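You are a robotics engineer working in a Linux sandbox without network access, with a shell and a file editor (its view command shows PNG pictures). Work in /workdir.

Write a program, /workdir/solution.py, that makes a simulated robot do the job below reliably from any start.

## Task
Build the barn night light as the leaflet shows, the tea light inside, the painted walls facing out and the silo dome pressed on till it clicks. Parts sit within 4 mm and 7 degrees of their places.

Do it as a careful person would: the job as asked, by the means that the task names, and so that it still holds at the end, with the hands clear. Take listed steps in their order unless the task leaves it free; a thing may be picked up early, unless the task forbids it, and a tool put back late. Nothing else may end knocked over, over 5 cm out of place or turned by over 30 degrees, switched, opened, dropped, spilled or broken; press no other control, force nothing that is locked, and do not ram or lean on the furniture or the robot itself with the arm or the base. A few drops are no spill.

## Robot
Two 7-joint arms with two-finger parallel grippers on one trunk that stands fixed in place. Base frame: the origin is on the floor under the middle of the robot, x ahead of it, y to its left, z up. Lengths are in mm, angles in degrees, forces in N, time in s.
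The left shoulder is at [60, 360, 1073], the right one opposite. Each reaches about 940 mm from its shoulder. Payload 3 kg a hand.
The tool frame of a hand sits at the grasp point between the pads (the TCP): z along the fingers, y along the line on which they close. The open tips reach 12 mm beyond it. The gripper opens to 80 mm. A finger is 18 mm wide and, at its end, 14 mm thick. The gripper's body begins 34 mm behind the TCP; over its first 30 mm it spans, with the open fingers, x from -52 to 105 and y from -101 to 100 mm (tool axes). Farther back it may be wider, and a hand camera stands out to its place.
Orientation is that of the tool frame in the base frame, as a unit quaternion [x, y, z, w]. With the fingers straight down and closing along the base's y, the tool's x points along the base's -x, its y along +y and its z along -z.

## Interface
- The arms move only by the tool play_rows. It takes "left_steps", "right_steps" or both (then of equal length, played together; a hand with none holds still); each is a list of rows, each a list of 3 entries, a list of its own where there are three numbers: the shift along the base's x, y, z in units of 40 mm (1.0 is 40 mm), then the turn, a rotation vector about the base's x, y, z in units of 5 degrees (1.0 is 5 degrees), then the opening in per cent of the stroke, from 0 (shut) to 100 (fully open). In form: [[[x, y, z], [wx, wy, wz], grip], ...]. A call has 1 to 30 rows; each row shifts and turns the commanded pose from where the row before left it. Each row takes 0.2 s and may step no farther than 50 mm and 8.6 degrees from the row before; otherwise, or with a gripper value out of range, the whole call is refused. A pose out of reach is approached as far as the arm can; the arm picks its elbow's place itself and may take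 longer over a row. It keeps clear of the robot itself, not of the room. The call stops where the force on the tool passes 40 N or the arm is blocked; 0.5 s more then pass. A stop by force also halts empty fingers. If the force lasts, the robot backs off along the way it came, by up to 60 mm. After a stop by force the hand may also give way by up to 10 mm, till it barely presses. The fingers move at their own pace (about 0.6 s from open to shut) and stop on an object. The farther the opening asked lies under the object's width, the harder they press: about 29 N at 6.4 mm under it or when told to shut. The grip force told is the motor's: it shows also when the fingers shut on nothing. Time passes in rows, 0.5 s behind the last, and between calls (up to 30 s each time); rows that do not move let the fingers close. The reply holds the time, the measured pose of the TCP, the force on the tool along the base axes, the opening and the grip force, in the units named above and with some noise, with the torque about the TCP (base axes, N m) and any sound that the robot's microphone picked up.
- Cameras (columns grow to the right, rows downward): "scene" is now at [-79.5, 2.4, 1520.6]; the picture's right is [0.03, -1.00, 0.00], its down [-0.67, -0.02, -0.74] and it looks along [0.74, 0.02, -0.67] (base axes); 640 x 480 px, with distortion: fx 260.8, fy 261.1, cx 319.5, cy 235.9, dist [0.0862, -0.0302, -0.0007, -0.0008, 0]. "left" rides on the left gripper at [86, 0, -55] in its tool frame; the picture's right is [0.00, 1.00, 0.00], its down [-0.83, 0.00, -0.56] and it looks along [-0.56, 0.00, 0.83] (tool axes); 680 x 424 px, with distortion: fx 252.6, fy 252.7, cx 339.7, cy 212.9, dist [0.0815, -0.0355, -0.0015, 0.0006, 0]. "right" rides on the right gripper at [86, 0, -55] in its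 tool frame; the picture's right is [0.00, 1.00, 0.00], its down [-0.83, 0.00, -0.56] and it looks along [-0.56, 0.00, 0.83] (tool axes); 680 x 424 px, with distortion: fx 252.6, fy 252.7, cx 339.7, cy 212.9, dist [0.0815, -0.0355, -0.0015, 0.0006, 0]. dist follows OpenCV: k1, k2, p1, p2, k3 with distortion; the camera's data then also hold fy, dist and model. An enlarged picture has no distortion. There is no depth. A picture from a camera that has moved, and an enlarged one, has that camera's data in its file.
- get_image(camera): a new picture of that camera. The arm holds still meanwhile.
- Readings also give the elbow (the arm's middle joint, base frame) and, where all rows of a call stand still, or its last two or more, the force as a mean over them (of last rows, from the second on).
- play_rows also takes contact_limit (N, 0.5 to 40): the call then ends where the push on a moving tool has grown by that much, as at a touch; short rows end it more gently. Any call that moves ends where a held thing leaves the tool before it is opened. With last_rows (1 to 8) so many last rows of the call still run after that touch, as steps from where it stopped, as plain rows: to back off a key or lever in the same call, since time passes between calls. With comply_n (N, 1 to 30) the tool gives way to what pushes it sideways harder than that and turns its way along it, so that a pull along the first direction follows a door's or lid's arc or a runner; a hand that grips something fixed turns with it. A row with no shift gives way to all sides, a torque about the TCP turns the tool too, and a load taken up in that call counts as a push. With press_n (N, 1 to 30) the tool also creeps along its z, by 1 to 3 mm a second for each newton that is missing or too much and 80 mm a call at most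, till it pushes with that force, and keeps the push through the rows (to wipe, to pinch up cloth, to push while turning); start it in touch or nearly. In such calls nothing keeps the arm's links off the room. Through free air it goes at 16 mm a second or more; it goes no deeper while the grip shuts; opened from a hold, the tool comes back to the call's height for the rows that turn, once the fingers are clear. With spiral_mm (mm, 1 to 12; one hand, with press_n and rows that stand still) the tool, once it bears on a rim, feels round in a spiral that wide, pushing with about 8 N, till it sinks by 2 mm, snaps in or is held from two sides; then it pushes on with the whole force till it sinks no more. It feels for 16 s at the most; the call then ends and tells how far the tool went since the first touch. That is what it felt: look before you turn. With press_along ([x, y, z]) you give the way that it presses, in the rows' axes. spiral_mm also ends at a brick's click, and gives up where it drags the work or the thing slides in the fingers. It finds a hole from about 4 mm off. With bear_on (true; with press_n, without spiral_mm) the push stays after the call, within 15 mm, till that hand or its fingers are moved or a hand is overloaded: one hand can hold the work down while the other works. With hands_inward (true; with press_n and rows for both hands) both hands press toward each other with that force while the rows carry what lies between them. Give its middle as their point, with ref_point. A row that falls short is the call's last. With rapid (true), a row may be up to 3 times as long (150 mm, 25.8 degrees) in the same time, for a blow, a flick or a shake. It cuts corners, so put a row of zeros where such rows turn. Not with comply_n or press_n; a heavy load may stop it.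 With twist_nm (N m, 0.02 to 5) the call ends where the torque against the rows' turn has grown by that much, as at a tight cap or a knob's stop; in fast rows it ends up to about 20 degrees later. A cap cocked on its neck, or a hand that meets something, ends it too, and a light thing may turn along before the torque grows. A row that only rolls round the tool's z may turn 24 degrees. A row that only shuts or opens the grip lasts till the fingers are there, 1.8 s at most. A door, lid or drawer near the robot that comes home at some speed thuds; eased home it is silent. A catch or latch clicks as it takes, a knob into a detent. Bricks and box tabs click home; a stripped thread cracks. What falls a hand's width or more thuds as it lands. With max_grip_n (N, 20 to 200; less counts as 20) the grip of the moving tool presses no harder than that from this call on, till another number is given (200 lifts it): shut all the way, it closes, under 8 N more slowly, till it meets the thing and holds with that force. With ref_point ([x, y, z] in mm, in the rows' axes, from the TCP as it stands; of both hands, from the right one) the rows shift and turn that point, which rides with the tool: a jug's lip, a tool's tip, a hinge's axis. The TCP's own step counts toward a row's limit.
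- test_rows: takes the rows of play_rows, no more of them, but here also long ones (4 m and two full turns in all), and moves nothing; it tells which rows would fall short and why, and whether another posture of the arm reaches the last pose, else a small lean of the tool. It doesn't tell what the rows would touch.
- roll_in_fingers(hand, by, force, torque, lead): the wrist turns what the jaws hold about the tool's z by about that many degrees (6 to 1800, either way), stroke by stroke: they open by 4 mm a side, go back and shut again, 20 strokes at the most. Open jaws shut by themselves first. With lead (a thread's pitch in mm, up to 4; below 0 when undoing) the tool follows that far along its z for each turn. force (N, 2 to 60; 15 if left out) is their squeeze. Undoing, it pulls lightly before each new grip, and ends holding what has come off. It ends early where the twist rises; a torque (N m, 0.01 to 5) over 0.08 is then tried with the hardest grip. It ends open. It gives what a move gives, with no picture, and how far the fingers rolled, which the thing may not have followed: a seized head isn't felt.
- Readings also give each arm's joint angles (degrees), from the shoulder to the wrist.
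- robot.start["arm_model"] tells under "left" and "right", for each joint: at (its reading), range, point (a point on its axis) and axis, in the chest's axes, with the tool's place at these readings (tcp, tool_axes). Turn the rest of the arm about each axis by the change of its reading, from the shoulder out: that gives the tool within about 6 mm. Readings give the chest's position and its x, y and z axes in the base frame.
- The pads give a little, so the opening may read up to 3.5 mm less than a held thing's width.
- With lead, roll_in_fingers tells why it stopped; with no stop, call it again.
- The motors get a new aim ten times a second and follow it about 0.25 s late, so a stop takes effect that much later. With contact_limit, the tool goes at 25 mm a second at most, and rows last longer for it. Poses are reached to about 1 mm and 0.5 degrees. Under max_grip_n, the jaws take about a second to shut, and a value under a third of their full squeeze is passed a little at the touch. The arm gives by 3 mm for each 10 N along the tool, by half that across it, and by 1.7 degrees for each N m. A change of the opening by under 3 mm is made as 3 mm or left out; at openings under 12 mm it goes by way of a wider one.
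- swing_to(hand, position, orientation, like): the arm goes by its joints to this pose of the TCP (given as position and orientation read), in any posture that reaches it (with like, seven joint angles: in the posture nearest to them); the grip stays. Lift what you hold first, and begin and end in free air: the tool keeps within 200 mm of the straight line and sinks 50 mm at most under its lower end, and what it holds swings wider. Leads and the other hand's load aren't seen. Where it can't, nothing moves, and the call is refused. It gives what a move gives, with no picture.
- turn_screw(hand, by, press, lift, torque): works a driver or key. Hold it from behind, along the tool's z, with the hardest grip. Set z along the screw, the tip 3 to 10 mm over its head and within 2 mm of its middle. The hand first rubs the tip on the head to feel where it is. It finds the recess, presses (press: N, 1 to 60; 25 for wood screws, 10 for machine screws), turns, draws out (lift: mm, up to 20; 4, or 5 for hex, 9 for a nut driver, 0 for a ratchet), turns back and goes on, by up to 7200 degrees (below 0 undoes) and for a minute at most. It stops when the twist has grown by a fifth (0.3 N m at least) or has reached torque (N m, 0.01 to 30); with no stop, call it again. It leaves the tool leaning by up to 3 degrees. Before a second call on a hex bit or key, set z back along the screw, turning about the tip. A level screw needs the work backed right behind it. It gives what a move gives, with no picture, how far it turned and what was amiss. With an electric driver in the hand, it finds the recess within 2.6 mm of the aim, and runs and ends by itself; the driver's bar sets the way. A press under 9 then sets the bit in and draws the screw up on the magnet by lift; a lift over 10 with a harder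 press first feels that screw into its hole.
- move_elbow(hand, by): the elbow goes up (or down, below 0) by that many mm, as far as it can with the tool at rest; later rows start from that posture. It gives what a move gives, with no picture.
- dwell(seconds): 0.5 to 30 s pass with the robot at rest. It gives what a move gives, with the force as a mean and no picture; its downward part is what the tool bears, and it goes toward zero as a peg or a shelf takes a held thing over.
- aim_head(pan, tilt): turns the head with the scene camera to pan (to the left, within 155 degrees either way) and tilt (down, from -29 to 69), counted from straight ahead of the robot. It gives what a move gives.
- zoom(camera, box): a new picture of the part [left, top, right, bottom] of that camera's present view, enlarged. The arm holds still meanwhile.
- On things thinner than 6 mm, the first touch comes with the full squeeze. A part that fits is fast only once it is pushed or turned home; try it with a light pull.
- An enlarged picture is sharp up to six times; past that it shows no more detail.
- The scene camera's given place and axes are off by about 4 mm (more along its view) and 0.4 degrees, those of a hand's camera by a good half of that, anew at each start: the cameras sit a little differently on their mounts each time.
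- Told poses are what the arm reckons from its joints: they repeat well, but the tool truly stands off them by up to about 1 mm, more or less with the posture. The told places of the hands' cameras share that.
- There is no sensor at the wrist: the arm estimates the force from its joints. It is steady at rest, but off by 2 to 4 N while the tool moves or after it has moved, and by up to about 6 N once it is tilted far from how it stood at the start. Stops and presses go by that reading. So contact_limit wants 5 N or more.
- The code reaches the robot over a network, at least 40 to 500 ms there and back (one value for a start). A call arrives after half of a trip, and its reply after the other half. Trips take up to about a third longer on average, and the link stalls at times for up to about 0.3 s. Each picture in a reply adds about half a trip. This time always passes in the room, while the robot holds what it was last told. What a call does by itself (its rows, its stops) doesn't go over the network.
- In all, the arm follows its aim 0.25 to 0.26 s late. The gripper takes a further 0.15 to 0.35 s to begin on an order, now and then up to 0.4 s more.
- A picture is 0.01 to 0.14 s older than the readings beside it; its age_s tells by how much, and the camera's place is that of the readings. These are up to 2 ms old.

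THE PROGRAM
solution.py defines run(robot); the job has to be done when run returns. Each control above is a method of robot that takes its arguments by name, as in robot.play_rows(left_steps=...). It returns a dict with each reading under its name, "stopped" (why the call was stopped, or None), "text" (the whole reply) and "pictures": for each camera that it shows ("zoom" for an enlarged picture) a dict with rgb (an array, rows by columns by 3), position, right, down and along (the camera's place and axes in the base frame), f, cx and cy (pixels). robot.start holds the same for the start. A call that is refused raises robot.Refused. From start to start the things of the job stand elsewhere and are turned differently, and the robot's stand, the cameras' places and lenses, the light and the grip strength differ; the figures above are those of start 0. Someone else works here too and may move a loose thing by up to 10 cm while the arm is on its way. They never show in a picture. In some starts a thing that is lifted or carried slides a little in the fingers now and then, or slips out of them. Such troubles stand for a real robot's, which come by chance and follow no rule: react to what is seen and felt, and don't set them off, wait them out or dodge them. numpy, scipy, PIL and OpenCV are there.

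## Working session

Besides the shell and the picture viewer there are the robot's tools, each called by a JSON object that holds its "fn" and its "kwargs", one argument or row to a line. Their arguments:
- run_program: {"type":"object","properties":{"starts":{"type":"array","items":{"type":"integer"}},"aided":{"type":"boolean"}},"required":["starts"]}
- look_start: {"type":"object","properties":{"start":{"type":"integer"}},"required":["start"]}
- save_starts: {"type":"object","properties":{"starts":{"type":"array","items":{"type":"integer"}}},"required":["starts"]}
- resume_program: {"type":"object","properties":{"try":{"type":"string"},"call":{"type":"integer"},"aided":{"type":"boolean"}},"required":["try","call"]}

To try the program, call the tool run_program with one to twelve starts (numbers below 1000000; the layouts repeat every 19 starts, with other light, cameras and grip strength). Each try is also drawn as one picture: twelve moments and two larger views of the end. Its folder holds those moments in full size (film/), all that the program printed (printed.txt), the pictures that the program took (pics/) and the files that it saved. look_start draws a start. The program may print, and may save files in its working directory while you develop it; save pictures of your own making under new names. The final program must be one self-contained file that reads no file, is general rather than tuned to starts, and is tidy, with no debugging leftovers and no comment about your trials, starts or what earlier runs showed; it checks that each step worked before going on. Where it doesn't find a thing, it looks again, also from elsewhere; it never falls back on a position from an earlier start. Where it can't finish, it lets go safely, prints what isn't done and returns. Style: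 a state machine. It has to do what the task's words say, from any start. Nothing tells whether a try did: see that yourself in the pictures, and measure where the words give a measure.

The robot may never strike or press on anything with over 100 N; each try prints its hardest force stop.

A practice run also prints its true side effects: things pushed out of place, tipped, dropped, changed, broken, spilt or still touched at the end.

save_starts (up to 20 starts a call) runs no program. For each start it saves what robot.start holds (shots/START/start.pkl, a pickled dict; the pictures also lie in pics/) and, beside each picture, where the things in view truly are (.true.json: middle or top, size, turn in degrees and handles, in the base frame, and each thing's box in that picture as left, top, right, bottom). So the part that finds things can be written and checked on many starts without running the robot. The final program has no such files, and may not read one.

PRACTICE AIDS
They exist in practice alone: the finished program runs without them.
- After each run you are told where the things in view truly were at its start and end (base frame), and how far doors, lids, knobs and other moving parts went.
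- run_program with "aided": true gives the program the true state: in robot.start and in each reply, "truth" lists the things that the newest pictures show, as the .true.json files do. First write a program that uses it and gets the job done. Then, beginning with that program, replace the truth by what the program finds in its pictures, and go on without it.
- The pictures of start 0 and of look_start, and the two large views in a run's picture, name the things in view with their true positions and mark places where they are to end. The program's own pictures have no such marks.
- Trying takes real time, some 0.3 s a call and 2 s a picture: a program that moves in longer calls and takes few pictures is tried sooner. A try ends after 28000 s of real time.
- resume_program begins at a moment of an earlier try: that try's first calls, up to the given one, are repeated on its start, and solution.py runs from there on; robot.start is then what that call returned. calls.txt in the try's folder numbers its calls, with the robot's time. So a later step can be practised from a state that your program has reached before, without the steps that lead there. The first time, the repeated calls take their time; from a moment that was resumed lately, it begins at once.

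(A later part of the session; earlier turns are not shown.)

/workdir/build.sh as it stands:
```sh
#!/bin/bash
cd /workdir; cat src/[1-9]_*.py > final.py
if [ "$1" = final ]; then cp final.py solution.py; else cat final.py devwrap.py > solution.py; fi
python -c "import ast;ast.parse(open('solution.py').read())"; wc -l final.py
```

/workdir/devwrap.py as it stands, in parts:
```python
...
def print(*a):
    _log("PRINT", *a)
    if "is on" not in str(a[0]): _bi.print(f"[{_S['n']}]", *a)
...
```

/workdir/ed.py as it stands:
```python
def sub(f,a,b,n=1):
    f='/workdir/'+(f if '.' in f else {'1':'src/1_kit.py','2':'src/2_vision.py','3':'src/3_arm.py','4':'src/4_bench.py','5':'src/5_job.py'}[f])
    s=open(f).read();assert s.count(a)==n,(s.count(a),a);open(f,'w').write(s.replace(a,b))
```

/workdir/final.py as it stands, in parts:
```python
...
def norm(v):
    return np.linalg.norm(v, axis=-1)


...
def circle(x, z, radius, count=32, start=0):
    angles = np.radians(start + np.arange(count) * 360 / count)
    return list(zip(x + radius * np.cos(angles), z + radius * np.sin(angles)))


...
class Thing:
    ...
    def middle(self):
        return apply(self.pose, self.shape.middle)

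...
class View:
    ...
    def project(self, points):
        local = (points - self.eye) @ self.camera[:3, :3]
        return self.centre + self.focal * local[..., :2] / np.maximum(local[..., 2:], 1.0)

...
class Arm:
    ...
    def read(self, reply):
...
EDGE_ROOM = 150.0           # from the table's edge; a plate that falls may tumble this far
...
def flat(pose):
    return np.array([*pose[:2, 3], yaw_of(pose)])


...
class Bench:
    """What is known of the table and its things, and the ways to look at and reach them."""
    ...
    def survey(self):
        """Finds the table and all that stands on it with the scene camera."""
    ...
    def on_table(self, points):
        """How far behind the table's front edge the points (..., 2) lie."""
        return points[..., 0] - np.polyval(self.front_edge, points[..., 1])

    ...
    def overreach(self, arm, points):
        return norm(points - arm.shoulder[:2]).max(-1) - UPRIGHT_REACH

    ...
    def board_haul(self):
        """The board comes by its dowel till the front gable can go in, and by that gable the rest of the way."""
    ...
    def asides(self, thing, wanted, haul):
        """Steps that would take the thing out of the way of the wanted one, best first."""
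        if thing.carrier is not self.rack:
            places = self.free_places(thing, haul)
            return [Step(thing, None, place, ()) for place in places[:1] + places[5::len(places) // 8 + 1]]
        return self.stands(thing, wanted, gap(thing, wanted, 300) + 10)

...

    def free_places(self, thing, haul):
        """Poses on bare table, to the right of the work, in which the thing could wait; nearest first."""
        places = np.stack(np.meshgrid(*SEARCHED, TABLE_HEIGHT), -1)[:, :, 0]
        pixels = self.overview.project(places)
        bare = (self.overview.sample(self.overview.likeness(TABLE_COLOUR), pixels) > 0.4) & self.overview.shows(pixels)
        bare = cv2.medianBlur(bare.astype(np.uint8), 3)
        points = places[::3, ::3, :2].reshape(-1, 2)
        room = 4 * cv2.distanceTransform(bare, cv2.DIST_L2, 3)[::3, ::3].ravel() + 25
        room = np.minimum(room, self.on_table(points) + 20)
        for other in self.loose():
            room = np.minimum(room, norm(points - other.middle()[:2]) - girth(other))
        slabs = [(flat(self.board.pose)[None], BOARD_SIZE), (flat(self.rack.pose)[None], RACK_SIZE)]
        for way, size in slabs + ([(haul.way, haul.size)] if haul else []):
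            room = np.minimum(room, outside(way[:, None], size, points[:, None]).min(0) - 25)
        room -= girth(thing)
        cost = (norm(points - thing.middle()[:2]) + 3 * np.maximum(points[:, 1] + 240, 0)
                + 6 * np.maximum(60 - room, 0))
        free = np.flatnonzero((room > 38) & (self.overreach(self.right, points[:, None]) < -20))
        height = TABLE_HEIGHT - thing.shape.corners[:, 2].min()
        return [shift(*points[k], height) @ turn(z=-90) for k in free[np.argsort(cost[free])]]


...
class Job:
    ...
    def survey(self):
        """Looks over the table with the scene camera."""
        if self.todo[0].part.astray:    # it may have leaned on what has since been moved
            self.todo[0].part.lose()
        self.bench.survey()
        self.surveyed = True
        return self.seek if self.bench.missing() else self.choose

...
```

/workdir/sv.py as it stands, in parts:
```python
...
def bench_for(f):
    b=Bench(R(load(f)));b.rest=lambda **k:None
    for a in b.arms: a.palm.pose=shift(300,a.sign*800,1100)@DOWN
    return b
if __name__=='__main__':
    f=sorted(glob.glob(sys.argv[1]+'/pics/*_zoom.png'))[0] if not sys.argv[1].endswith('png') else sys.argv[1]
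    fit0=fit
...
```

```bash
cd /workdir && export OMP_NUM_THREADS=1 && python3 - <<'EOF'
from ed import sub
sub('4','''        cost = (norm(points - thing.middle()[:2]) + 3 * np.maximum(points[:, 1] + 240, 0)
                + 6 * np.maximum(60 - room, 0) + 3 * np.maximum(EDGE_ROOM - self.on_table(points), 0))
        free = np.flatnonzero((room > 38) & (self.overreach(self.right, points[:, None]) < -20))
''','''        spare = -self.overreach(self.right, points[:, None])
        wants = np.c_[points[:, 1] + 240, 60 - room, 110 - room, 90 - spare, EDGE_ROOM - self.on_table(points)]
        cost = norm(points - thing.middle()[:2]) + np.maximum(wants, 0) @ (3, 4, 2, 2, 3)
        free = np.flatnonzero((room > 38) & (spare > 20))
''')
sub('4',"Poses on bare table, to the right of the work, in which the thing could wait; nearest first.","Poses on bare table in which the thing could wait; first those right of the work and far from the edge.")
EOF
cat src/[1-9]_*.py > final.py
cat > park.py <<'EOF'
from sv import *
import inspect,re,textwrap
old=open('solution_v9_final.py').read(); old=old[old.index('    def free_places'):]; old=old[:old.index('\n\n\n')]
ns={}; exec(textwrap.dedent(old),globals(),ns)
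ims=[]
for d in sys.argv[2:]:
    f=sorted(glob.glob(d+'/pics/*_zoom.png'))[0]
    b=bench_for(f);b.survey();T={t.name:t for t in b.things};c=T['cupola']
    if not(c.known and b.board.known and b.rack.known): continue
    b.rack_home=flat(b.rack.pose)+(-8,24,0)
    g=b.steps[1]; k=(g.part.carrier,g.part.local); g.part.carrier,g.part.local=b.board,g.seat; h=b.board_haul(); g.part.carrier,g.part.local=k
    im=cv2.imread(f)
    for fn,col in((ns['free_places'],(0,0,255)),(Bench.free_places,(0,255,0))):
        p=fn(b,c,h)[0][:3,3]; px=b.overview.project(p[None])[0]*im.shape[1]/b.overview.rgb.shape[1]
        cv2.circle(im,tuple(int(v) for v in px),9,col,2)
    print(d[-3:],p,'edge %.0f spare %.0f'%(b.on_table(p[:2]),-b.overreach(b.right,p[None,:2])),flush=True)
    H,W=im.shape[:2]; im=cv2.resize(im[int(.15*H):int(.8*H),int(.35*W):],(400,300)); cv2.putText(im,d[-3:],(5,20),0,.6,(0,255,255),2); ims.append(im)
while len(ims)%5: ims.append(ims[0]*0)
cv2.imwrite(sys.argv[1],np.vstack([np.hstack(ims[i:i+5]) for i in range(0,len(ims),5)]))
EOF
(python3 park.py pa.png runs/051_start14[5-9] runs/051_start15[0-4] > pa.txt 2>&1 &); python3 park.py pb.png runs/051_start15[56] runs/039_start13[89] runs/039_start14[0-4] ; sleep 25; cat pa.txt; python3 -c "
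import cv2,numpy as np;cv2.imwrite('m.png',np.vstack([cv2.imread('pa.png'),cv2.imread('pb.png')]))"
```

```text
155 [ 676.   -468.    740.03] edge 152 spare 161
156 [ 724.   -456.    740.03] edge 152 spare 115
138 [ 736.   -456.    740.03] edge 148 spare 103
139 [ 748.   -468.    740.03] edge 201 spare 90
140 [ 640.   -528.    740.03] edge 158 spare 182
141 [ 724.   -480.    740.03] edge 158 spare 111
142 [ 748.   -456.    740.03] edge 236 spare 91
143 [ 724.   -540.    740.03] edge 218 spare 98
144 [ 724.   -360.    740.03] edge 197 spare 122
145 [ 748.   -384.    740.03] edge 152 spare 98
146 [ 688.   -492.    740.03] edge 146 spare 144
147 [ 760.   -372.    740.03] edge 155 spare 86
148 [ 712.   -444.    740.03] edge 157 spare 129
149 [ 676.   -276.    740.03] edge 141 spare 164
150 [ 748.   -396.    740.03] edge 152 spare 97
151 [ 748.   -480.    740.03] edge 180 spare 88
152 [ 712.   -432.    740.03] edge 153 spare 130
153 [ 652.   -468.    740.03] edge 158 spare 184
154 [ 736.   -528.    740.03] edge 207 spare 89
```

View /workdir/m.png

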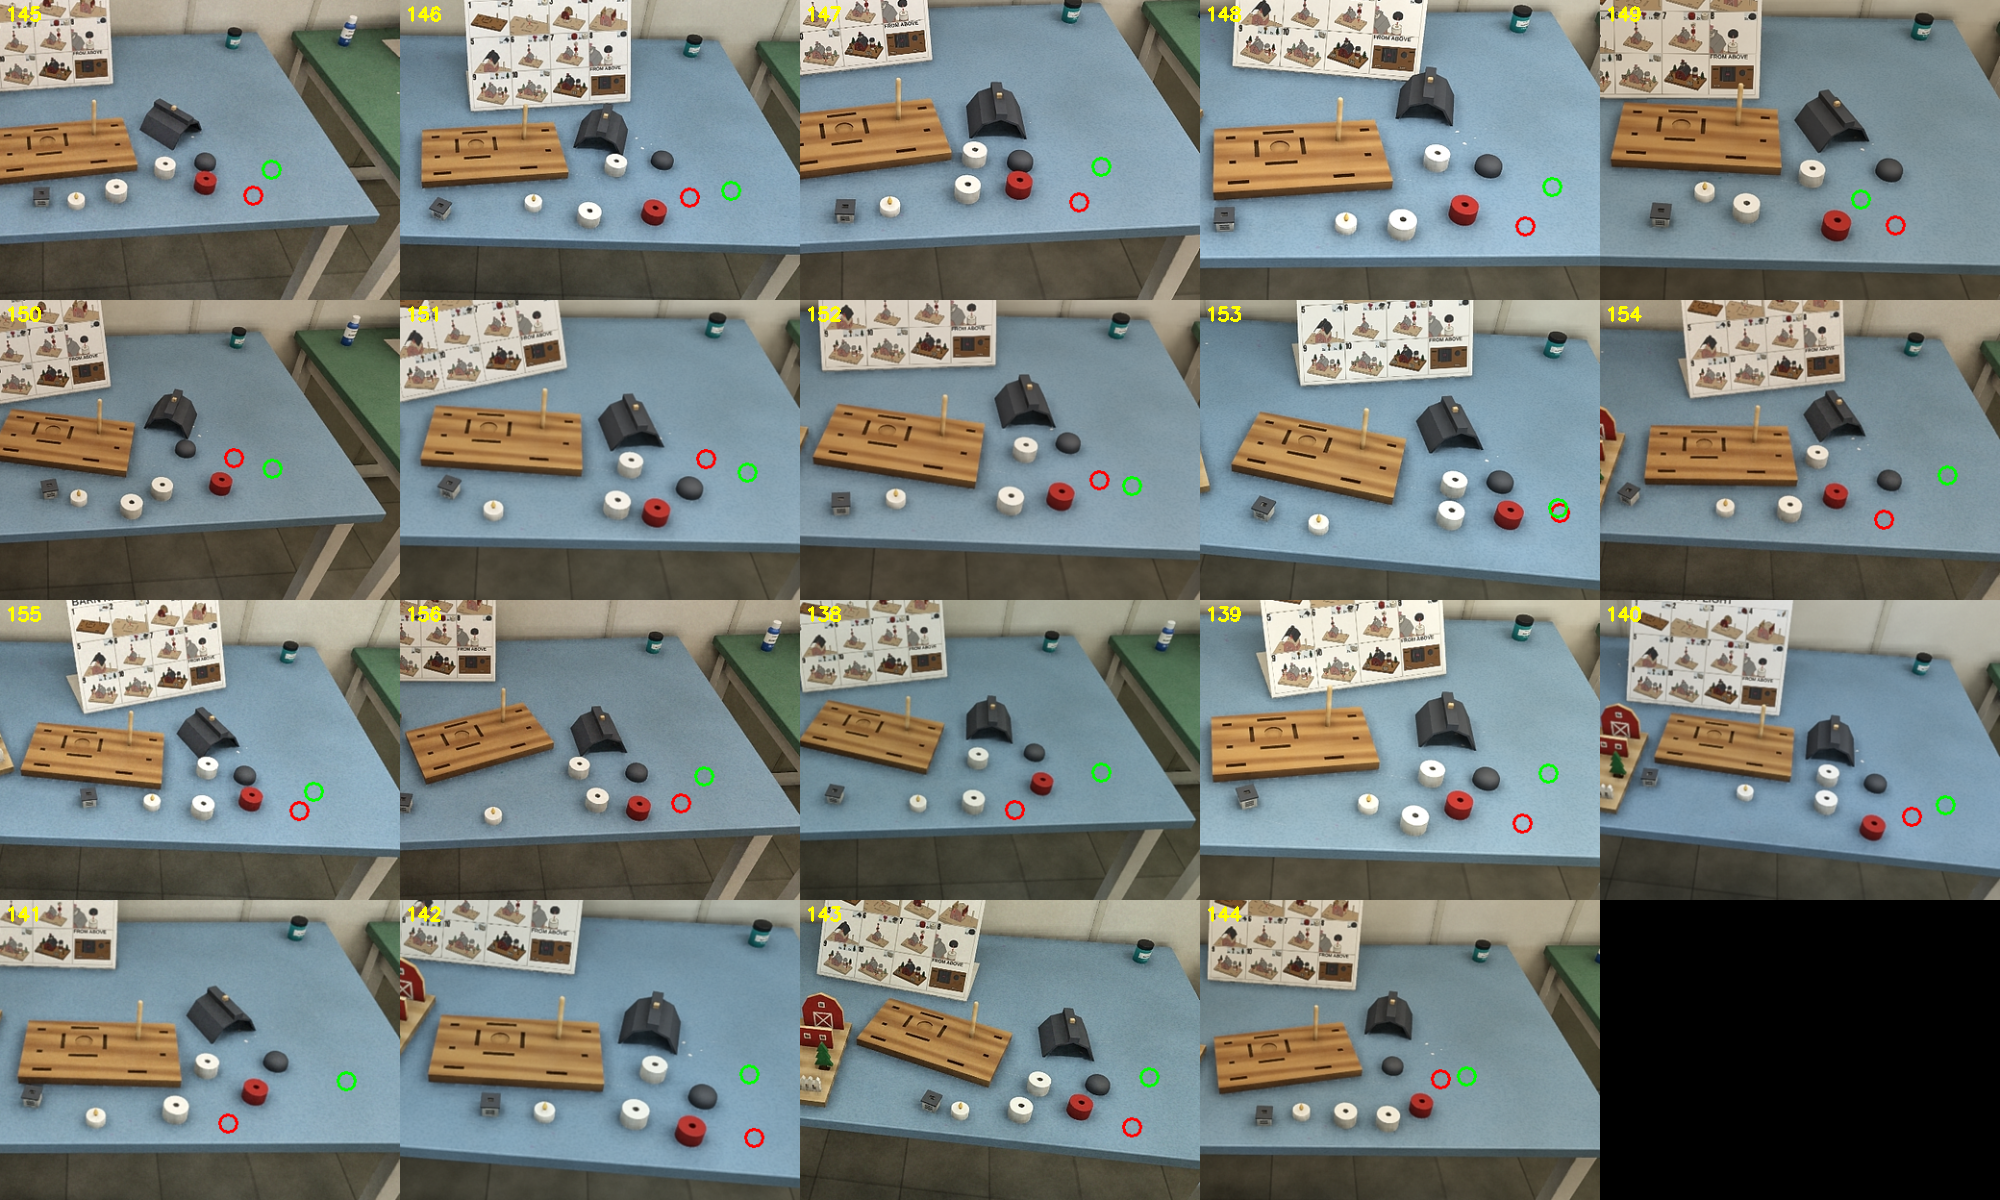

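```bash
cd /workdir && export OMP_NUM_THREADS=1 && python3 - <<'EOF'
from ed import sub
sub('4',"        wants = np.c_[","        shortfalls = np.c_[")
sub('4',"np.maximum(wants, 0)","np.maximum(shortfalls, 0)")
EOF
./build.sh final && awk 'length>120' solution.py | wc -l && diff solution_v9_final.py solution.py; cp solution.py solution_v10_final.py; rm -rf src_v10; cp -r src src_v10
(timeout 500 python3 fake.py 0 1 2 3 4 > f_a.txt 2>&1 &) ; timeout 500 python3 fake.py 6 7 9 10 11 > f_b.txt 2>&1; sleep 8
cat f_a.txt f_b.txt | sed -E 's/HAUL [a-z]+ \[[^]]*\]>\[[^]]*\];//g; s/ +/ /g' | cut -c1-220; md5sum solution.py
```

```text
2153 final.py
0
1019c1019
< EDGE_ROOM = 150.0           # from the table's edge; a plate that falls may tumble this far
---
> EDGE_ROOM = 150.0           # from the table's edge; a part that falls may tumble this far
1690c1690
<         """Poses on bare table, to the right of the work, in which the thing could wait; nearest first."""
---
>         """Poses on bare table in which the thing could wait; first those right of the work and far from the edge."""
1704,1706c1704,1707
<         cost = (norm(points - thing.middle()[:2]) + 3 * np.maximum(points[:, 1] + 240, 0)
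<                 + 6 * np.maximum(60 - room, 0))
<         free = np.flatnonzero((room > 38) & (self.overreach(self.right, points[:, None]) < -20))
---
>         spare = -self.overreach(self.right, points[:, None])
>         shortfalls = np.c_[points[:, 1] + 240, 60 - room, 110 - room, 90 - spare, EDGE_ROOM - self.on_table(points)]
>         cost = norm(points - thing.middle()[:2]) + np.maximum(shortfalls, 0) @ (3, 4, 2, 2, 3)
>         free = np.flatnonzero((room > 38) & (spare > 20))
0 aside cupola r [ 700. -444.] edge 146; All parts are on. {} sim 967s calls 372 cpu 14
1 aside cupola r [ 652. -528.] edge 161; All parts are on. {} sim 947s calls 368 cpu 14
2 aside cupola r [ 664. -540.] edge 153; aside lower white ring r [ 760. -480.] edge 248; All parts are on. {} sim 974s calls 372 cpu 15
3 aside cupola r [ 688. -480.] edge 155; All parts are on. {} sim 939s calls 361 cpu 14
4 aside cupola r [ 736. -456.] edge 159; All parts are on. {} sim 946s calls 359 cpu 13
6 aside cupola r [ 700. -504.] edge 151; All parts are on. {} sim 934s calls 354 cpu 13
7 aside cupola r [ 652. -540.] edge 172; All parts are on. {} sim 960s calls 368 cpu 14
9 aside cupola r [ 736. -492.] edge 221; All parts are on. {} sim 952s calls 359 cpu 14
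10 aside cupola r [ 652. -552.] edge 159; All parts are on. {('right pine', 'lim'): array([ 2., 88., -80., 638., -169., 1041.])} sim 1002s calls 391 cpu 14
11 aside cupola r [ 724. -336.] edge 208; aside upper white ring r [ 676. -480.] edge 155; All parts are on. {} sim 973s calls 372 cpu 15
b41c047921211dbde41fb5de0659a605  solution.py
```

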